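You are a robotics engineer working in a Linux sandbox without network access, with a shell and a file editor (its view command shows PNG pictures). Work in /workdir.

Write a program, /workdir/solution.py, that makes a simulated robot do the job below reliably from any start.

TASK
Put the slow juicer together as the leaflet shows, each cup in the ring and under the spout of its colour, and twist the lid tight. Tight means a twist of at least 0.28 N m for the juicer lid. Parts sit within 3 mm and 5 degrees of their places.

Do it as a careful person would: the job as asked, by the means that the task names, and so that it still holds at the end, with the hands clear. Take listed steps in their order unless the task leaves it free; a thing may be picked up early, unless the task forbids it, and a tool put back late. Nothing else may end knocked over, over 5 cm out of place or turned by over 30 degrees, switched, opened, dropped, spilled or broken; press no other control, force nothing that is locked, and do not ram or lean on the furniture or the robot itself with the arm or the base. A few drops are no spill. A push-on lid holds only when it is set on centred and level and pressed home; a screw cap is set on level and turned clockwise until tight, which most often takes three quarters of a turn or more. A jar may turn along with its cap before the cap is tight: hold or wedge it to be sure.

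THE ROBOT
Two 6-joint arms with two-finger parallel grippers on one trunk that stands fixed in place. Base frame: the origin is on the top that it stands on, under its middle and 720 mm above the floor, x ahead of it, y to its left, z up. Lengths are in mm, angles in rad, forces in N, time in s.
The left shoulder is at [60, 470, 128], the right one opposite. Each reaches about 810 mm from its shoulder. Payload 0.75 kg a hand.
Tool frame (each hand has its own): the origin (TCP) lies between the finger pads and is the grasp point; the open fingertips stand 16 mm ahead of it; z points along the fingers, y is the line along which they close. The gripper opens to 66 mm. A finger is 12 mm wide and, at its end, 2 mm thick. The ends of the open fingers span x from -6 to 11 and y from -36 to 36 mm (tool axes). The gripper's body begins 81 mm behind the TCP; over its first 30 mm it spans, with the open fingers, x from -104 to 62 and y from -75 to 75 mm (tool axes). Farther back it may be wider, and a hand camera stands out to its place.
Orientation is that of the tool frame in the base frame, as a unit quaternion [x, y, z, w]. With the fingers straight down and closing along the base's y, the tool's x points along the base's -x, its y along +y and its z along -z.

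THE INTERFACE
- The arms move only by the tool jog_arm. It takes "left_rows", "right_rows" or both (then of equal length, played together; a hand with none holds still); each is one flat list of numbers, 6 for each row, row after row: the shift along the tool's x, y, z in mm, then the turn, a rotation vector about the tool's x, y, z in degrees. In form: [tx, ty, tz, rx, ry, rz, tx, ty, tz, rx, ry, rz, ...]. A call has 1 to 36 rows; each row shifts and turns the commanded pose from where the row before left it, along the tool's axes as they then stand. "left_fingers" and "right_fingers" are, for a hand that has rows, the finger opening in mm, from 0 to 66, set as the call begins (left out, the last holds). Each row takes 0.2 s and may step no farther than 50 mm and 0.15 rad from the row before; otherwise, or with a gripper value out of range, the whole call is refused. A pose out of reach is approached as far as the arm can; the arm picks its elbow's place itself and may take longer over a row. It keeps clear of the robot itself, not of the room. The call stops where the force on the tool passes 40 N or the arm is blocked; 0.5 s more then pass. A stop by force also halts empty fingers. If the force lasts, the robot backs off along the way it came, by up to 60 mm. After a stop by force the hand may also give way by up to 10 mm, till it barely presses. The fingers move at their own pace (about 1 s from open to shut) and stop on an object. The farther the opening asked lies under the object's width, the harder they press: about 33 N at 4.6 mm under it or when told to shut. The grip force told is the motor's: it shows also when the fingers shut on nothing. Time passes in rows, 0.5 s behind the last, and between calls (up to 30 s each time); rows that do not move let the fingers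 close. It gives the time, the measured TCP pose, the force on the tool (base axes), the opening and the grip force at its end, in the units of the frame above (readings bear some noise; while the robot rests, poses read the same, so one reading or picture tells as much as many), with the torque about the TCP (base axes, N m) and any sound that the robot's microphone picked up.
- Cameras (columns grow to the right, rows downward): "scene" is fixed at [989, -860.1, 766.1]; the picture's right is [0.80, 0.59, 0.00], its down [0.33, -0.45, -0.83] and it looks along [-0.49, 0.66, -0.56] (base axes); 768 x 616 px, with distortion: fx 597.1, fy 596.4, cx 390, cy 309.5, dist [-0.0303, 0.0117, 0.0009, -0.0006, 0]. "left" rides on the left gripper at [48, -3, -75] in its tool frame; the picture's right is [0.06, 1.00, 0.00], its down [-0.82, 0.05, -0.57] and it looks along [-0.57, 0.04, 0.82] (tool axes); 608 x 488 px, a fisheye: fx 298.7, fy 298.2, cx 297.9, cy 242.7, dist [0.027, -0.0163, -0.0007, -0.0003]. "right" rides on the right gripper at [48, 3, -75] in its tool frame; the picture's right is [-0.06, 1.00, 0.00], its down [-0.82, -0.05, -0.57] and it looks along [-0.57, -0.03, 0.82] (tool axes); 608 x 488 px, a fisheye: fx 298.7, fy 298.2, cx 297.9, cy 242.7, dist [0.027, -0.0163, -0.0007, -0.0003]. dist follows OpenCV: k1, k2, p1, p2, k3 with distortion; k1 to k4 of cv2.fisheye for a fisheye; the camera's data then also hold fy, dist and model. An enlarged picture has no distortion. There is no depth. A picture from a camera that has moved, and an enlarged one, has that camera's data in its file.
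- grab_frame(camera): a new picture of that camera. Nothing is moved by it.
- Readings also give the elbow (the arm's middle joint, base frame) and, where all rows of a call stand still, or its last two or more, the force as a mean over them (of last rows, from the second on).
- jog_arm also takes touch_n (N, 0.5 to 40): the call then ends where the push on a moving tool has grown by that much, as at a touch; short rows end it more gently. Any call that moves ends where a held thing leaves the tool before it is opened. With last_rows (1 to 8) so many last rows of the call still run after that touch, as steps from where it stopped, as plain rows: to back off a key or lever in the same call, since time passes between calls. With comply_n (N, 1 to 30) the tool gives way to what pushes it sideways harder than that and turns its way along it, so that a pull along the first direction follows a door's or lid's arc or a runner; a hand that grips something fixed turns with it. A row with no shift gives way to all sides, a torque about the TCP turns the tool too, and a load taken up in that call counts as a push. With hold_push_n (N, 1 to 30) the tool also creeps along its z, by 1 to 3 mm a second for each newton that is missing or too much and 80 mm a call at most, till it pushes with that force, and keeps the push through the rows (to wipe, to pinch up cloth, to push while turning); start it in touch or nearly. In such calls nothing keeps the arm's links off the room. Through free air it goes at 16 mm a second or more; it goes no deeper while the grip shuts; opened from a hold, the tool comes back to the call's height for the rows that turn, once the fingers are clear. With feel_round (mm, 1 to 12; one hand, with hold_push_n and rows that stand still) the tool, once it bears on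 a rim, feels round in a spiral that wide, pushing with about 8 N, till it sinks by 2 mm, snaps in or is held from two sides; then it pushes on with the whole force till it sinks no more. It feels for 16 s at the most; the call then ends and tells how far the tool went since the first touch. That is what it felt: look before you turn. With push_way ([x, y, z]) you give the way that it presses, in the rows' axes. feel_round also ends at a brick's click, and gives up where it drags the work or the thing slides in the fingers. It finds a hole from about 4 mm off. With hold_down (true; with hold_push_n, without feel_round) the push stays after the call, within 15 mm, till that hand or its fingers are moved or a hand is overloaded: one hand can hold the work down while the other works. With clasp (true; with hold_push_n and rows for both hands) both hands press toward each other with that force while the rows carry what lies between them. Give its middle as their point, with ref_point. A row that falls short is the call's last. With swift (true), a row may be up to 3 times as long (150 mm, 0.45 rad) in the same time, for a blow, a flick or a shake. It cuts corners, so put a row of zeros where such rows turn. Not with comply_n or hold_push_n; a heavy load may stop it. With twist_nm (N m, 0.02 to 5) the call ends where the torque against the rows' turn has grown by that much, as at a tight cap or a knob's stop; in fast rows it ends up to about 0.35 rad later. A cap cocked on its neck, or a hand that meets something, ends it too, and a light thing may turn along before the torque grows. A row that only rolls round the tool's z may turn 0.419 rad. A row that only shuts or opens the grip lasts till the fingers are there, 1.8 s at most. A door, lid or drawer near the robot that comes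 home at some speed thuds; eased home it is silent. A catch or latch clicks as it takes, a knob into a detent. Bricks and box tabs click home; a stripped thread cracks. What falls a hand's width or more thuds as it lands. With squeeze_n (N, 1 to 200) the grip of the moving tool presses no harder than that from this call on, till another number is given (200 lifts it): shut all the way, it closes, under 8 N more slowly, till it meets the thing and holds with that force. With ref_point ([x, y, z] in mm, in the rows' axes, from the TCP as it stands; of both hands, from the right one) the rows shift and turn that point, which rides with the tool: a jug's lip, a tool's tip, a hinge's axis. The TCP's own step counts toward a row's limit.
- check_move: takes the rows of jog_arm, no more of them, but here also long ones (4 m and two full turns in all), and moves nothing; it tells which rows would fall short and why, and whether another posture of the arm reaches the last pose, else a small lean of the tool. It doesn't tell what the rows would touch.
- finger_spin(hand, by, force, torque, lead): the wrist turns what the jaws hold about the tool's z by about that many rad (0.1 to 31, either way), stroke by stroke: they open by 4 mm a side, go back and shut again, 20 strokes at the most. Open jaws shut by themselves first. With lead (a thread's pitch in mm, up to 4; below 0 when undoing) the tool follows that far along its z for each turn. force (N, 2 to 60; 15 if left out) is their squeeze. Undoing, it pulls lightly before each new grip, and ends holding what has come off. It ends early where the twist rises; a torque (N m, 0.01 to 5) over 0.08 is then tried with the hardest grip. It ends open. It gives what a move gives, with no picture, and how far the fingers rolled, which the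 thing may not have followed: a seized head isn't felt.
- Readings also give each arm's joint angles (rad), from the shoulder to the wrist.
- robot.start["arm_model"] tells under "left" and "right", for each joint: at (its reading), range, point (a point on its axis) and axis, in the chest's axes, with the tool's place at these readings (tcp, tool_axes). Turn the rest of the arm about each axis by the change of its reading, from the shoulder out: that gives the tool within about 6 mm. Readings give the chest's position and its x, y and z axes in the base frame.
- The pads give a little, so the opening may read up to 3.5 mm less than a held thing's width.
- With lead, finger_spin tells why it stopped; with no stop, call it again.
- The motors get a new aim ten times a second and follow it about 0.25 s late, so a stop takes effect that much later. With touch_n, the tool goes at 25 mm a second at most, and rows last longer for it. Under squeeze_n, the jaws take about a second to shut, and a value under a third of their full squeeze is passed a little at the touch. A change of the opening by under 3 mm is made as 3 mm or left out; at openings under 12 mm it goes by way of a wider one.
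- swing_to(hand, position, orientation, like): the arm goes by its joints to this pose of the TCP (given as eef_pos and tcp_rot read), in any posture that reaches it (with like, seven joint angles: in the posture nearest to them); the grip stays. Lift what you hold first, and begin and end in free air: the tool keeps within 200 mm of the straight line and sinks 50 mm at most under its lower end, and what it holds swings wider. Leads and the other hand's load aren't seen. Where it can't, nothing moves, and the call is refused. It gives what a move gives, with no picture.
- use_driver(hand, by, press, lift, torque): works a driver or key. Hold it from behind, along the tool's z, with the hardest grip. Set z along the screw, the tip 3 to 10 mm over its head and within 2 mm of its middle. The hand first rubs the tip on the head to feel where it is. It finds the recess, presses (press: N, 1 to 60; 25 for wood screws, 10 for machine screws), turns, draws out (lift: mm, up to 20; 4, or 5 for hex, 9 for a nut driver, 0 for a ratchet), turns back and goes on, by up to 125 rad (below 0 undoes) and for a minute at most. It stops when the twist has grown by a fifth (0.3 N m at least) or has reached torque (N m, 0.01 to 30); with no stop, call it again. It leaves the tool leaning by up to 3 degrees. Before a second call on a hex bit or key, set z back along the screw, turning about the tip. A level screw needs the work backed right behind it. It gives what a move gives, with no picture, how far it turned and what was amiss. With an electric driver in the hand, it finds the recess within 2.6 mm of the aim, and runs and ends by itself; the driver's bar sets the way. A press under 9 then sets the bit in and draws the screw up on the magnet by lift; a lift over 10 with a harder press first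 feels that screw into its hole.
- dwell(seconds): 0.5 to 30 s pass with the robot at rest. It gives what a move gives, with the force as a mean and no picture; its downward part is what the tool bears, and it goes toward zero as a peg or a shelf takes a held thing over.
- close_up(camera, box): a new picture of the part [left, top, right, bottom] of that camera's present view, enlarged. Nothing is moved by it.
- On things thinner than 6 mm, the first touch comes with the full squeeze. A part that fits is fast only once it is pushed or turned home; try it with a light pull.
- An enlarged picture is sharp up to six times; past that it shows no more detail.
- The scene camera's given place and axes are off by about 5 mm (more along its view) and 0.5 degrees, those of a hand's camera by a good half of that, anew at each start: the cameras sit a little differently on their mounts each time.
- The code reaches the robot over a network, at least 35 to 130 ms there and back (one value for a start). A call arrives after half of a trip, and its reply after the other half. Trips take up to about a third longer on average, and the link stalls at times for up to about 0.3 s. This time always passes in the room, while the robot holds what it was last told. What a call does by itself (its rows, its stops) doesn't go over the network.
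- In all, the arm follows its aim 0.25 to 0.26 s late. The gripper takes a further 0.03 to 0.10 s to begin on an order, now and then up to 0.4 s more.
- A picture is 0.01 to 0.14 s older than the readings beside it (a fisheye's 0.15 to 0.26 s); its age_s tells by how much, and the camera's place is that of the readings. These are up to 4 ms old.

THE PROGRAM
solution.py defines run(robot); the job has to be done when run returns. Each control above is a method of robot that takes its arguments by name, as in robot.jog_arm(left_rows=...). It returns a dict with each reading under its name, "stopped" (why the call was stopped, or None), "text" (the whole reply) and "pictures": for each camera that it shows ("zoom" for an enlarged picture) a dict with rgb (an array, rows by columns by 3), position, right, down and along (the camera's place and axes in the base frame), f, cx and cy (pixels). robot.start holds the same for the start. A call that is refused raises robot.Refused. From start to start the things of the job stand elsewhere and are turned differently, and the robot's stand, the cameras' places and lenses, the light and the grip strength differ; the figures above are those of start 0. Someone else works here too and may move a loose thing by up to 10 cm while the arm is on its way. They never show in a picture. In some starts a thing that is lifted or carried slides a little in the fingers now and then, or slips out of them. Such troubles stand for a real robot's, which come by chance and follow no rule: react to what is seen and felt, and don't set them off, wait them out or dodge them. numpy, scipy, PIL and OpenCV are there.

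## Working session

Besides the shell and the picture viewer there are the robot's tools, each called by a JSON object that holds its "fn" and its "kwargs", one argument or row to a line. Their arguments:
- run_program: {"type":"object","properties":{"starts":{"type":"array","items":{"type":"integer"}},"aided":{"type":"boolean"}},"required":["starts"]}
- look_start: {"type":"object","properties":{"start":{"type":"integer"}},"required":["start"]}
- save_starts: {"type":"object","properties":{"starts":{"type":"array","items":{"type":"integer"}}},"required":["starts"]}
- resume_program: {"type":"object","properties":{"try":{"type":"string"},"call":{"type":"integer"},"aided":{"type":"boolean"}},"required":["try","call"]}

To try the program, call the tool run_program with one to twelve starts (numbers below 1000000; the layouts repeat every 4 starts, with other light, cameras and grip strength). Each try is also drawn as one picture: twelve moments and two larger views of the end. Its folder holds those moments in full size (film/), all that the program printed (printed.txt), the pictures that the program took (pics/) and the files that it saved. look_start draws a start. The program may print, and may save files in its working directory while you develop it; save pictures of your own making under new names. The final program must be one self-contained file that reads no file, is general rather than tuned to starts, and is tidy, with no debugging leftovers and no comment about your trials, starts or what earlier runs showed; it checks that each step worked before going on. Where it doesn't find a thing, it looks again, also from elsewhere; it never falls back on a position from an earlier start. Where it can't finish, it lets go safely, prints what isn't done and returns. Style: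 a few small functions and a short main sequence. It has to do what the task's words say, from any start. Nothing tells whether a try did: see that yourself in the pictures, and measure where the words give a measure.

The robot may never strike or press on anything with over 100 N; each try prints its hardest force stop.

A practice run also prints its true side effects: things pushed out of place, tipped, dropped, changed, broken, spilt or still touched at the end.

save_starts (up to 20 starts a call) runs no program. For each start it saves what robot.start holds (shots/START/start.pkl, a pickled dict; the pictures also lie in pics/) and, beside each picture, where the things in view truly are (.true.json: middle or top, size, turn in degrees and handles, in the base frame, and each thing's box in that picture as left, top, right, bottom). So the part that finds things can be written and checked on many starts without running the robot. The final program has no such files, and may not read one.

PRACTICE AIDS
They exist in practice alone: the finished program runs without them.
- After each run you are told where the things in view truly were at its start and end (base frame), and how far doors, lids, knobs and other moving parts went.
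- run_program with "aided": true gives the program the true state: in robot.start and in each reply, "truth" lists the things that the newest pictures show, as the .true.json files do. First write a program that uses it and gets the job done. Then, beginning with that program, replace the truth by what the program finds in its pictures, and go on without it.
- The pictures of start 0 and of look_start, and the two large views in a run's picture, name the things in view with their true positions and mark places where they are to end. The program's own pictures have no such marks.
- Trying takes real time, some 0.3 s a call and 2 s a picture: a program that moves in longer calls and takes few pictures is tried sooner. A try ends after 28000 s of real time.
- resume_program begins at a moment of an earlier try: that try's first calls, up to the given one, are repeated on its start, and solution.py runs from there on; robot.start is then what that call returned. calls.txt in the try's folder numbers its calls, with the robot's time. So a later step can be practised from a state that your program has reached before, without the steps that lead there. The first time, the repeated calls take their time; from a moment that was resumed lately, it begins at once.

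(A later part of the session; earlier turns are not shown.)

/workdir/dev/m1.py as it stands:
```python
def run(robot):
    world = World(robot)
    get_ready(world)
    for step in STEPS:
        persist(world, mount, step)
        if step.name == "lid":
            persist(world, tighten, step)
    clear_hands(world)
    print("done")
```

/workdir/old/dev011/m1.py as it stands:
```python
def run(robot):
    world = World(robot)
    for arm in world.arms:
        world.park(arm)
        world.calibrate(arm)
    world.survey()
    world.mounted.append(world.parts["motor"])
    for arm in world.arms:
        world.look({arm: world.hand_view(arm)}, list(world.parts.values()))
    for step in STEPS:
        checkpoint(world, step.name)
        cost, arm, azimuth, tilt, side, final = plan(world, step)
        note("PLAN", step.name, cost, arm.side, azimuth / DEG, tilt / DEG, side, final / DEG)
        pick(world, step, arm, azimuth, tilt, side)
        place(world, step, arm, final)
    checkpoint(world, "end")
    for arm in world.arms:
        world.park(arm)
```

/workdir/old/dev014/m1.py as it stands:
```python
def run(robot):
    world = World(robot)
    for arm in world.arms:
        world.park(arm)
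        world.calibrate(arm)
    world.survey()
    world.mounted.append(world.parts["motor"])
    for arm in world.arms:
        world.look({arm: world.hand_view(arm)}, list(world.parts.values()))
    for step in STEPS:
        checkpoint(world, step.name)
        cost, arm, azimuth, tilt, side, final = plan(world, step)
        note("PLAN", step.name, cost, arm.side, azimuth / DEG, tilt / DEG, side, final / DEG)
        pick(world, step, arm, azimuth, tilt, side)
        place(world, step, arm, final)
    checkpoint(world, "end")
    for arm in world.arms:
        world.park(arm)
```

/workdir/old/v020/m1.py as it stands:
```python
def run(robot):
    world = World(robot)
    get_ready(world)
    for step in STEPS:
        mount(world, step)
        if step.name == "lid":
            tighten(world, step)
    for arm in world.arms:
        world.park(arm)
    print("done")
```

View /workdir/tmp/a.png

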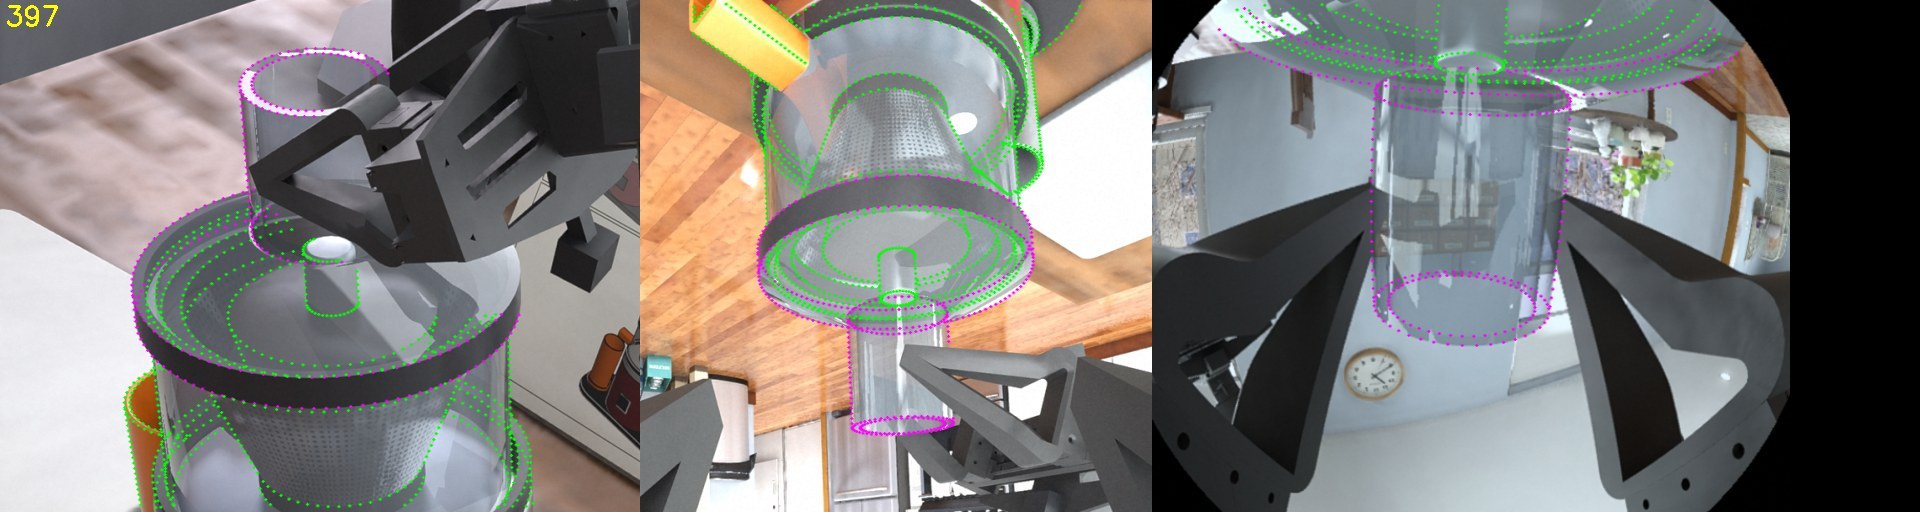

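```bash
cd /workdir; ls; ls dev; wc -l dev/p*.py dev/m1.py; cat dev/build.sh
```

```text
__pycache__
dev
old
pics
runs
shots
solution.py
start0
tmp
a_err.py
a_err2.py
a_j2.py
a_j3.py
a_j4.py
a_j5.py
a_j6.py
a_j7.py
a_j8.py
a_j9.py
a_joint.py
a_lag.py
a_plan.py
a_push.py
a_rim.py
a_t.py
build.sh
dbg.py
fing.py
geo1.py
geo2.py
geo3.py
geo4.py
geo5.py
geo6.py
geo7.py
geo8.py
geo9.py
lib.py
m1.py
mont.py
p1_geo.py
p2_shape.py
p3_parts.py
p4_fit.py
p5_find.py
p6_arm.py
p7_world.py
p8_job.py
plot.py
replay011.py
resume.py
seg.sh
summ.sh
t_find.py
t_hand.py
t_look.py
t_plan.py
v_look.py
x1.py
x2.py
x3.py
x4.py
x5.py
x6.py
x7.py
   73 dev/p1_geo.py
  107 dev/p2_shape.py
   90 dev/p3_parts.py
  203 dev/p4_fit.py
   71 dev/p5_find.py
  252 dev/p6_arm.py
  243 dev/p7_world.py
  440 dev/p8_job.py
   14 dev/plot.py
    9 dev/m1.py
 1502 total
#!/bin/bash
# build.sh MAIN [final]
cd /workdir/dev
if [ "$2" = final ]; then cat p[1-8]*.py $1 | grep -v '#DBG' > ../solution.py; else cat p[1-8]*.py $1 dbg.py > ../solution.py; fi
python3 -m py_compile ../solution.py && wc -l ../solution.py
```

```bash
cd /workdir; cat dev/p8.py dev/m1.py
```

```text
def run(robot):
    world = World(robot)
    get_ready(world)
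    for step in STEPS:
        persist(world, mount, step)
        if step.name == "lid":
            persist(world, tighten, step)
    clear_hands(world)
    print("done")cat: dev/p8.py: No such file or directory
```

```bash
cd /workdir; cat dev/p6.py dev/p7.py
```

```text
cat: dev/p6.py: No such file or directory
cat: dev/p7.py: No such file or directory
```

```bash
cd /workdir; cat dev/p8_job.py
```

```text
# ---------------------------------------------------------------- the job

ROUGH = np.array([2.5, 2.5, 4, 1.5, 1.5, 1.5])                  # leeways: mm and degrees
FINE = np.array([1.0, 1.0, 1.0, 0.7, 0.7, 0.5])
STROKE = 60 * DEG                                               # one turn of the hand at the lid
LID_TRAVEL = 4.0                                                # how far the thread draws the lid down


@dataclass
class Step:
    """How a part goes on.  Heights are those of the part over its seat."""
    name: str
    base: str               # the part that it sits on
    seat: tuple             # where, in that one's frame
    hold: tuple             # radius and height at which the pads take it
    width: float            # how wide it is there
    opening: float
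    tilts: tuple            # how far the hand may lean (degrees), the best first
    heights: tuple          # where it is lined up; it is brought in at the first
    gate: float             # where its tightest fit begins
    deep: float             # below this it is in and may be let go
    stop: float = 0         # it is lowered no farther than this
    dip: float = 0          # it enters with one edge first, leaning by this many degrees ...
    bias: float = 0         # ... and shifted by this much away from that edge
    feel: float = 0         # it is turned through this many degrees till it takes


STEPS = [
    Step("juice cup", "motor", (-RING_X, 0, 11.3), (0, 70), 54, 66, (30, 40, 50), (45, 15), 6, 3),
    Step("pulp cup", "motor", (RING_X, 0, 11.3), (0, 70), 54, 66, (30, 40, 50), (45, 15), 6, 3),
    Step("drum", "motor", (0, 0, 124.1), (60.4, 74), 3, 32, (42, 46), (80, 58, 18), 9.6, 2.5),
    Step("strainer", "drum", (0, 0, 4), (54.5, 81), 6, 26, (55, 62), (110, 92, 25), 15, 12.5,
         stop=10.5, dip=3, bias=1.5),
    Step("auger", "motor", (0, 0, 139), (0, 78), 17, 50, (45, 50, 55), (100, 82, 43), 33, 6, feel=60),
    Step("lid", "drum", (0, 0, 78), (0, 64), 47, 66, (60, 70), (52, 16), 7, 3, dip=2, bias=-1.5),
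    Step("pusher", "lid", (0, 0, 33), (0, 78), 30, 60, (65, 72, 80), (85, 63), 52, 35, dip=9, bias=1.5),
]


@dataclass
class Grasp:
    """The hand points towards `azimuth`, leaning by `tilt`; it takes a rim on its left (`side` 1)
    or its right (-1)."""
    step: Step
    azimuth: float
    tilt: float
    side: int

    def ahead(self):
        return np.array([np.cos(self.azimuth), np.sin(self.azimuth), 0])

    def across(self):
        return self.side * np.cross(UP, self.ahead())

    def on(self, T, back=0):
        """The tool's pose on a part at T, or `back` mm away from it on the way in or out."""
        radius, height = self.step.hold
        point = apply(T, height * UP) + radius * self.side * np.cross(T[:3, 2], self.ahead())
        tool = tool_pose(point, self.azimuth, self.tilt)
        return pose(back * (0.7 * UP - 0.3 * self.ahead() if radius else -tool[:3, 2])) @ tool

    def turned(self, angle):
        return replace(self, azimuth=self.azimuth + angle)


def seat_pose(world, step, height=0):
    base = world.parts[step.base].T
    return pose(apply(base, step.seat) + height * UP, heading(base[:, 0]) * UP)


def off_seat(world, step):
    """How a part lies against its seat: mm sideways, mm up, degrees of lean or of wrong turn."""
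    part = world.parts[step.name]
    T = inv(seat_pose(world, step)) @ part.T
    angle = norm(rotvec(T)) if part.shape.handed else lean(T)
    return norm(apply(T, part.shape.fit_height * UP)[:2]), T[2, 3], angle / DEG


def is_seated(world, step):
    return np.less(off_seat(world, step), (2.9, 3, 2.5)).all()


def arm_for(world, step):
    home = world.parts[step.name].home
    return min(world.arms, key=lambda arm: norm(home[:3, 3] - arm.shoulder))


def azimuths(arm, T):
    """The ways in which a hand might point at a part at T."""
    return heading(T[:3, 3] - arm.shoulder) + np.arange(-70, 71, 10) * DEG


def grasp_cost(world, arm, grasp, T, rise):
    """How awkward and how cramped it is to hold a part at T and `rise` mm higher."""
    tools = [grasp.on(T), grasp.on(T, 70)]
    points = np.concatenate([apply(tool, hand_points(grasp.step.opening)) for tool in tools])
    gap = world.clearance(points, [world.parts[grasp.step.name], *world.stack[1:]])
    skew = wrap(grasp.azimuth - heading(T[:3, 3] - arm.shoulder))
    return (arm.strain(tools[0]) + arm.strain(raised(tools[0], rise))
            + max(0, 2 - gap / 12) ** 2 + 0.3 * skew ** 2)


def plan(world, arm, step):
    """The best pair of grasps: where the part stands, and where it goes."""
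    part, seat, options = world.parts[step.name], seat_pose(world, step), []
    picks, puts = azimuths(arm, part.T), azimuths(arm, seat)
    if part.shape.handed:
        puts = picks + wrap(heading(seat[:, 0]) - heading(part.T[:, 0]))
    for tilt, side in product(np.array(step.tilts) * DEG, (1, -1) if step.hold[0] else (1,)):
        takes, gives = ([Grasp(step, azimuth, tilt, side) for azimuth in ways] for ways in (picks, puts))
        costs = np.add.outer([grasp_cost(world, arm, g, part.T, 80) for g in takes],
                             [max(grasp_cost(world, arm, g.turned(turn * DEG), seat, step.heights[0])
                                  for turn in {0, -step.feel}) for g in gives])
        costs += 0.2 * np.subtract.outer([arm.joints(g.on(part.T))[3] for g in takes],
                                         [arm.joints(g.on(seat))[3] for g in gives]) ** 2
        costs += 1e6 * part.shape.handed * (1 - np.eye(len(picks)))
        i, j = np.unravel_index(costs.argmin(), costs.shape)
        options.append((costs[i, j] + 0.5 * tilt, takes[i], gives[j]))
    cost, take, give = min(options, key=lambda option: option[0])  #DBG
    note("PLAN", step.name, cost, arm.side, take.azimuth / DEG, give.azimuth / DEG, take.tilt / DEG, take.side)  #DBG
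    return min(options, key=lambda option: option[0])[1:]


def look_at_part(world, arm, part):
    """Measure a hand and the part that it is about to take, or has just taken, against each other."""
    views = {None: world.view(None, outline(part)), arm: world.view(arm)}
    tilt = 0 if is_on_table(part) else 1
    loose = ([part], apply(arm.tool, PAD), 2, 3) if arm.held else (
        [part], part.T[:3, 3], np.array([2, 2, 1]), np.array([tilt, tilt, part.shape.handed]))
    if not world.look(views, [part, *world.besides(part)], [loose, ([views[None]], part.T[:3, 3], 1, 0)]):
        raise Trouble(f"the {part.name} is not where it should be")


def look_at_seat(world, arm, step, rocking=False):
    """Measure a part against what it goes on, in all the cameras that can see it; tells whether both
    were seen.  `rocking` allows for the whole stack leaning on the motor."""
    part, helper, stack = world.parts[step.name], world.other(arm), world.stack
    around = np.r_[outline(part), outline(Body(part.shape, seat_pose(world, step, -25)))]
    views = {None: world.view(None, around)}
    if not step.seat[0]:
        views[helper] = world.view(helper, around)
    views[arm] = world.view(arm)
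    loose = [([part], apply(arm.tool, PAD) if arm.held else part.T[:3, 3], 1.2, 1.5),
             ([views[None]], part.T[:3, 3], 1, 0)]
    if stack[1:]:
        loose.append((stack[1:], stack[1].T[:3, 3], np.array([0.4, 0.4, 0.1]), 0.15))
    if rocking:
        loose.insert(0, (stack[1:], stack[1].T[:3, 3], 0.7, np.array([1, 1, 0.3])))
    key = [part, world.parts[step.base]]
    seen = world.look(views, key + [p for p in world.besides(*key) if is_near(p, stack[0])], loose, key)
    note("  OFF", step.name, np.array(off_seat(world, step)), (part.T - seat_pose(world, step))[:2, 3])  #DBG
    return seen


def is_seen_at_seat(world, arm, step):
    """Look for a part that was let go at its seat: in it, or else where it was left."""
    part = world.parts[step.name]
    for T in (seat_pose(world, step), part.T):
        part.T = T
        if look_at_seat(world, arm, step):
            return True
    return False


def is_near(a, b):
    return norm((a.T - b.T)[:2, 3]) < 150


def approach(world, arm, grasp):
    """Bring the open hand before its part, and see that the part is still there."""
    part = world.parts[grasp.step.name]
    arm.open(grasp.step.opening)
    world.travel(arm, raised(grasp.on(part.T, 65), 45 * is_on_table(part)))
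    look_at_part(world, arm, part)
    arm.go(grasp.on(part.T, 65), ROUGH)


def take_hold(world, arm, grasp):
    """Bring the open fingers round the part under the cameras, and shut them."""
    part = world.parts[grasp.step.name]
    for _ in range(3):
        look_at_part(world, arm, part)
        if arm.is_at(grasp.on(part.T), 2 * FINE):
            break
        arm.grasp = grasp
        arm.go(grasp.on(part.T), 1.5 * FINE)
    note("grasp miss", arm.miss(arm.tool, grasp.on(part.T), 1))  #DBG
    arm.grasp = grasp
    if not arm.is_at(grasp.on(part.T), 2 * ROUGH):
        raise Trouble(f"the fingers did not get round the {part.name}")
    arm.shut()
    note("width", arm.width)  #DBG
    if not holds(arm):
        raise Trouble(f"the fingers missed the {part.name}")


def holds(arm):
    width = arm.grasp.step.width
    return -2 < (arm.width - width) / (1 + width / 25) < 3


def pick(world, arm, grasp):
    part = world.parts[grasp.step.name]
    approach(world, arm, grasp)
    take_hold(world, arm, grasp)
    arm.held, arm.in_hand = part, inv(arm.tool) @ part.T
    arm.follow(straight(arm.tool, raised(arm.tool, 30), 5))
    look_at_part(world, arm, part)


def watch(world, arm):
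    """Put a free hand where its camera has a clear view of the top of the motor."""
    grasp = Grasp(STEPS[-1], heading(world.stack[0].T[:3, 3] - arm.shoulder), 50 * DEG, 1)
    place = apply(world.stack[0].T, 320 * UP) - 175 * grasp.ahead()
    arm.open(66)
    world.travel(arm, tool_pose(place, grasp.azimuth, grasp.tilt))
    if arm.doubt > 2:
        world.take_bearings(arm)


def over_seat(world, arm, grasp, height):
    """The tool's pose that holds its part `height` mm over the seat.

    A tight part comes leaning and a little aside, so that its low edge enters freely and guides
    the rest; it is centred and then set level as it passes its gate."""
    step, seat = grasp.step, seat_pose(world, grasp.step, height)
    tool = seat @ inv(arm.in_hand)
    turn = 0 if arm.held.shape.handed else grasp.azimuth - heading(tool[:, 2])
    dip = np.clip(height - step.gate + 1.5 + step.dip, 0, step.dip) * DEG
    bias = np.interp(height - step.gate, (-1, 2), (0, step.bias))
    return (about(apply(seat, arm.held.shape.fit_height * UP), dip * grasp.side * grasp.ahead(),
                  bias * grasp.across()) @ about(seat[:3, 3], turn * UP) @ tool)


def leeway_for(part, leeway):
    return leeway * [1, 1, 1, 1, 1, 1 if part.shape.handed else 6]


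def line_up(world, arm, grasp, height):
    """Bring the held part to a height over its seat and see that it is there."""
    last = height == grasp.step.heights[-1]
    leeway = leeway_for(arm.held, FINE if last else ROUGH / 1.5)
    leeway[2] = 4
    for attempt in range(3):
        arm.go(over_seat(world, arm, grasp, height), leeway)
        if (arm.doubt > 1.2 or last and not attempt) and not look_at_seat(world, arm, grasp.step):
            raise Trouble(f"the {grasp.step.name} or its seat was lost from sight")
        if arm.is_at(over_seat(world, arm, grasp, height), 1.3 * leeway):
            return


def lower(world, arm, grasp):
    """Let the held part down in small steps.  Where it bears on something, it is pressed only
    lightly, looked at and eased about.  Tells whether it went in."""
    step, leeway = grasp.step, leeway_for(arm.held, FINE)
    pressed, stalls = 0, 0
    for _ in range(70):
        height, stalled = off_seat(world, step)[1], pressed > 7
        note("   lower", height, pressed)  #DBG
        if stalled or height < step.stop:
            if not look_at_seat(world, arm, step):
                return False
            height, stalls = off_seat(world, step)[1], stalls + 1
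            if height < step.deep and (height < step.stop + 3 or stalls > 2):
                return True
            if stalls > 3 + step.feel / 5:
                return False
            pressed -= 1
        drop = 0 if stalled else 2.5 if abs(height - step.gate) < 9 or height < 8 else 6
        goal, before = over_seat(world, arm, grasp, height - drop), arm.tool[2, 3]
        if stalled and step.feel and height > step.gate - 10:
            grasp = grasp.turned(-5 * DEG)
        elif stalled and stalls > 1:
            way = np.array([np.cos(2.4 * stalls), np.sin(2.4 * stalls), 0])
            goal = about(arm.held.T[:3, 3], (-1) ** stalls * DEG * UP, 1.2 * way) @ goal
        arm.steer(goal, leeway)
        sunk = before - arm.tool[2, 3]
        pressed = max(0, pressed + drop - sunk) * (0.5 if sunk > 1.5 else 1)
    return False


def let_go(arm):
    """Take the push off, open the fingers and back away the way they came."""
    arm.relax()
    arm.open(arm.grasp.step.opening)
    back_off(arm)


def back_off(arm):
    grasp, arm.grasp = replace(arm.grasp, azimuth=heading(arm.tool[:, 2])), None
    away = (grasp.on(pose(), 70) - grasp.on(pose()))[:3, 3]
    arm.follow(straight(arm.tool, pose(away) @ arm.tool, 7))


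def place(world, arm, grasp):
    step = grasp.step
    outward = pose(world.stack[0].T[:3, 0] * np.sign(step.seat[0]) * 20)
    world.travel(arm, outward @ over_seat(world, arm, grasp, step.heights[0]))
    if not look_at_seat(world, arm, step):
        raise Trouble(f"the {step.name} or its seat was lost from sight")
    arm.go(over_seat(world, arm, grasp, step.heights[0] - 8), ROUGH)
    for height in step.heights[1:-1]:
        line_up(world, arm, grasp, height)
    for _ in range(4):
        line_up(world, arm, grasp, step.heights[-1])
        checkpoint(world, "lined up " + step.name, arm=arm.side, grasp=vars(grasp) | {"step": step.name})  #DBG
        if lower(world, arm, grasp):
            return let_go(arm)
        arm.follow(straight(arm.tool, raised(arm.tool, step.heights[-1] + 12 - off_seat(world, step)[1]), 5))
    raise Trouble(f"the {step.name} did not go in")


def mount(world, step):
    """Put a part in its place, from the table or from wherever an earlier attempt has left it."""
    checkpoint(world, step.name)  #DBG
    part = world.parts[step.name]
    if not (off_seat(world, step)[0] < 25 and is_seen_at_seat(world, arm_for(world, step), step)):
        world.review(step.name)
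        part.home = part.T
    if not is_seated(world, step):
        arm = arm_for(world, step)
        take, give = plan(world, arm, step)
        if not step.seat[0]:
            watch(world, world.other(arm))
        pick(world, arm, take)
        place(world, arm, give)
        if not (is_seen_at_seat(world, arm, step) and is_seated(world, step)):
            raise Trouble(f"the {step.name} does not sit in its place")
    world.stack += [part] * (not step.seat[0])


def plan_twist(world, step):
    """The arm and the grasp from which the lid is turned through a stroke most easily."""
    lid, options = world.parts[step.name], []
    for arm, tilt in product(world.arms, np.arange(50, 71, 5) * DEG):
        grasp = Grasp(step, heading(lid.T[:3, 3] - arm.shoulder) + STROKE / 2, tilt, 1)
        cost = max(arm.strain(grasp.turned(-turn).on(lid.T, back))
                   for turn in np.linspace(0, STROKE, 5) for back in (0, 65))
        options.append((cost + tilt, arm, grasp))
    return min(options, key=lambda option: option[0])[1:]


def turn_lid(world, arm, grasp, torque):
    """One clockwise stroke about the motor's axis, pressing lightly; tells whether the twist rose."""
    lid = world.parts[grasp.step.name].T
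    axis = np.r_[world.stack[0].T[:2, 3], lid[2, 3]]
    upright = about(lid[:3, 3], np.cross(lid[:3, 2], UP), axis - lid[:3, 3]) @ arm.tool
    arm.follow(straight(arm.tool, raised(upright, -3), 2))
    path = [about(axis, -turn * UP) @ raised(upright, -4) for turn in np.linspace(0, STROKE, 31)[1:]]
    stopped = arm.follow(path, may_stop=True, twist_nm=torque)
    note("stroke", stopped, arm.miss(arm.tool, path[-1], 1))  #DBG
    arm.open(grasp.step.opening)
    return "torque grew" in (stopped or "")


def is_screwed_down(world, arm, step):
    """Look whether the lid has gone down its thread, with the drum still flat on the motor."""
    seen = look_at_seat(world, arm, step, rocking=True)
    aside, height, angle = off_seat(world, step)
    return seen and aside < 2 and height < -LID_TRAVEL + 1.5 and max(angle, lean(world.stack[1].T) / DEG) < 1.5


def tighten(world, step):
    """Twist the lid by its chute, stroke by stroke, till the twist has risen past the mark."""
    checkpoint(world, "twist")  #DBG
    lid = world.parts[step.name]
    arm, grasp = plan_twist(world, step)
    watch(world, world.other(arm))
    arm.reset_aim()
    approach(world, arm, grasp)
    for torque in [0.45] * 7 + [0.32] * 5:
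        take_hold(world, arm, grasp)
        stopped = turn_lid(world, arm, grasp, torque)
        if is_screwed_down(world, arm, step) and stopped:
            return back_off(arm)
        turned = wrap(heading(arm.tool[:, 2]) - grasp.azimuth)
        arm.follow([grasp.turned(share * turned).on(lid.T) for share in 1 - eased(15)])
    raise Trouble("the lid did not come tight")


def put_back(world, arm):
    """Stand a held part where it came from."""
    home, grasp = arm.held.home, arm.grasp
    tool = home @ inv(arm.in_hand)
    if not arm.held.shape.handed:
        azimuth = min(azimuths(arm, home),
                      key=lambda way: grasp_cost(world, arm, replace(grasp, azimuth=way), home, 40))
        tool = about(home[:3, 3], (azimuth - heading(tool[:, 2])) * UP) @ tool
    world.travel(arm, raised(tool, 40))
    world.take_bearings(arm)
    arm.go(raised(tool, 15), ROUGH)
    arm.follow(straight(arm.tool, raised(tool, -7), 3))


def clear_hands(world):
    """Get both hands empty and out of the way, setting down what they hold."""
    for arm in sorted(world.arms, key=lambda arm: not arm.grasp):
        if arm.held and holds(arm):
            put_back(world, arm)
        if arm.grasp:
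            let_go(arm)
        world.park(arm)


def recover(world):
    """After trouble: clear the hands and see where they and the juicer are."""
    clear_hands(world)
    if not is_seated(world, STEPS[0]):
        world.review("motor")
    for arm in world.arms:
        world.take_bearings(arm)


def persist(world, action, step):
    """Do a step, in several attempts if need be."""
    for attempt in range(6):
        try:
            if attempt:
                recover(world)
            return action(world, step)
        except Trouble as trouble:
            print("trouble:", trouble)
            note("TROUBLE", trouble)  #DBG
            checkpoint(world, "trouble", step=step.name)  #DBG
    raise Trouble("six attempts failed")


def get_ready(world):
    for arm in world.arms:
        world.park(arm)
        world.calibrate(arm)
    world.survey()
    for arm in world.arms:
        world.take_bearings(arm)
    for name in SHAPES:
        if name not in world.parts:
            world.find(name)
    world.stack.append(world.parts["motor"])
```

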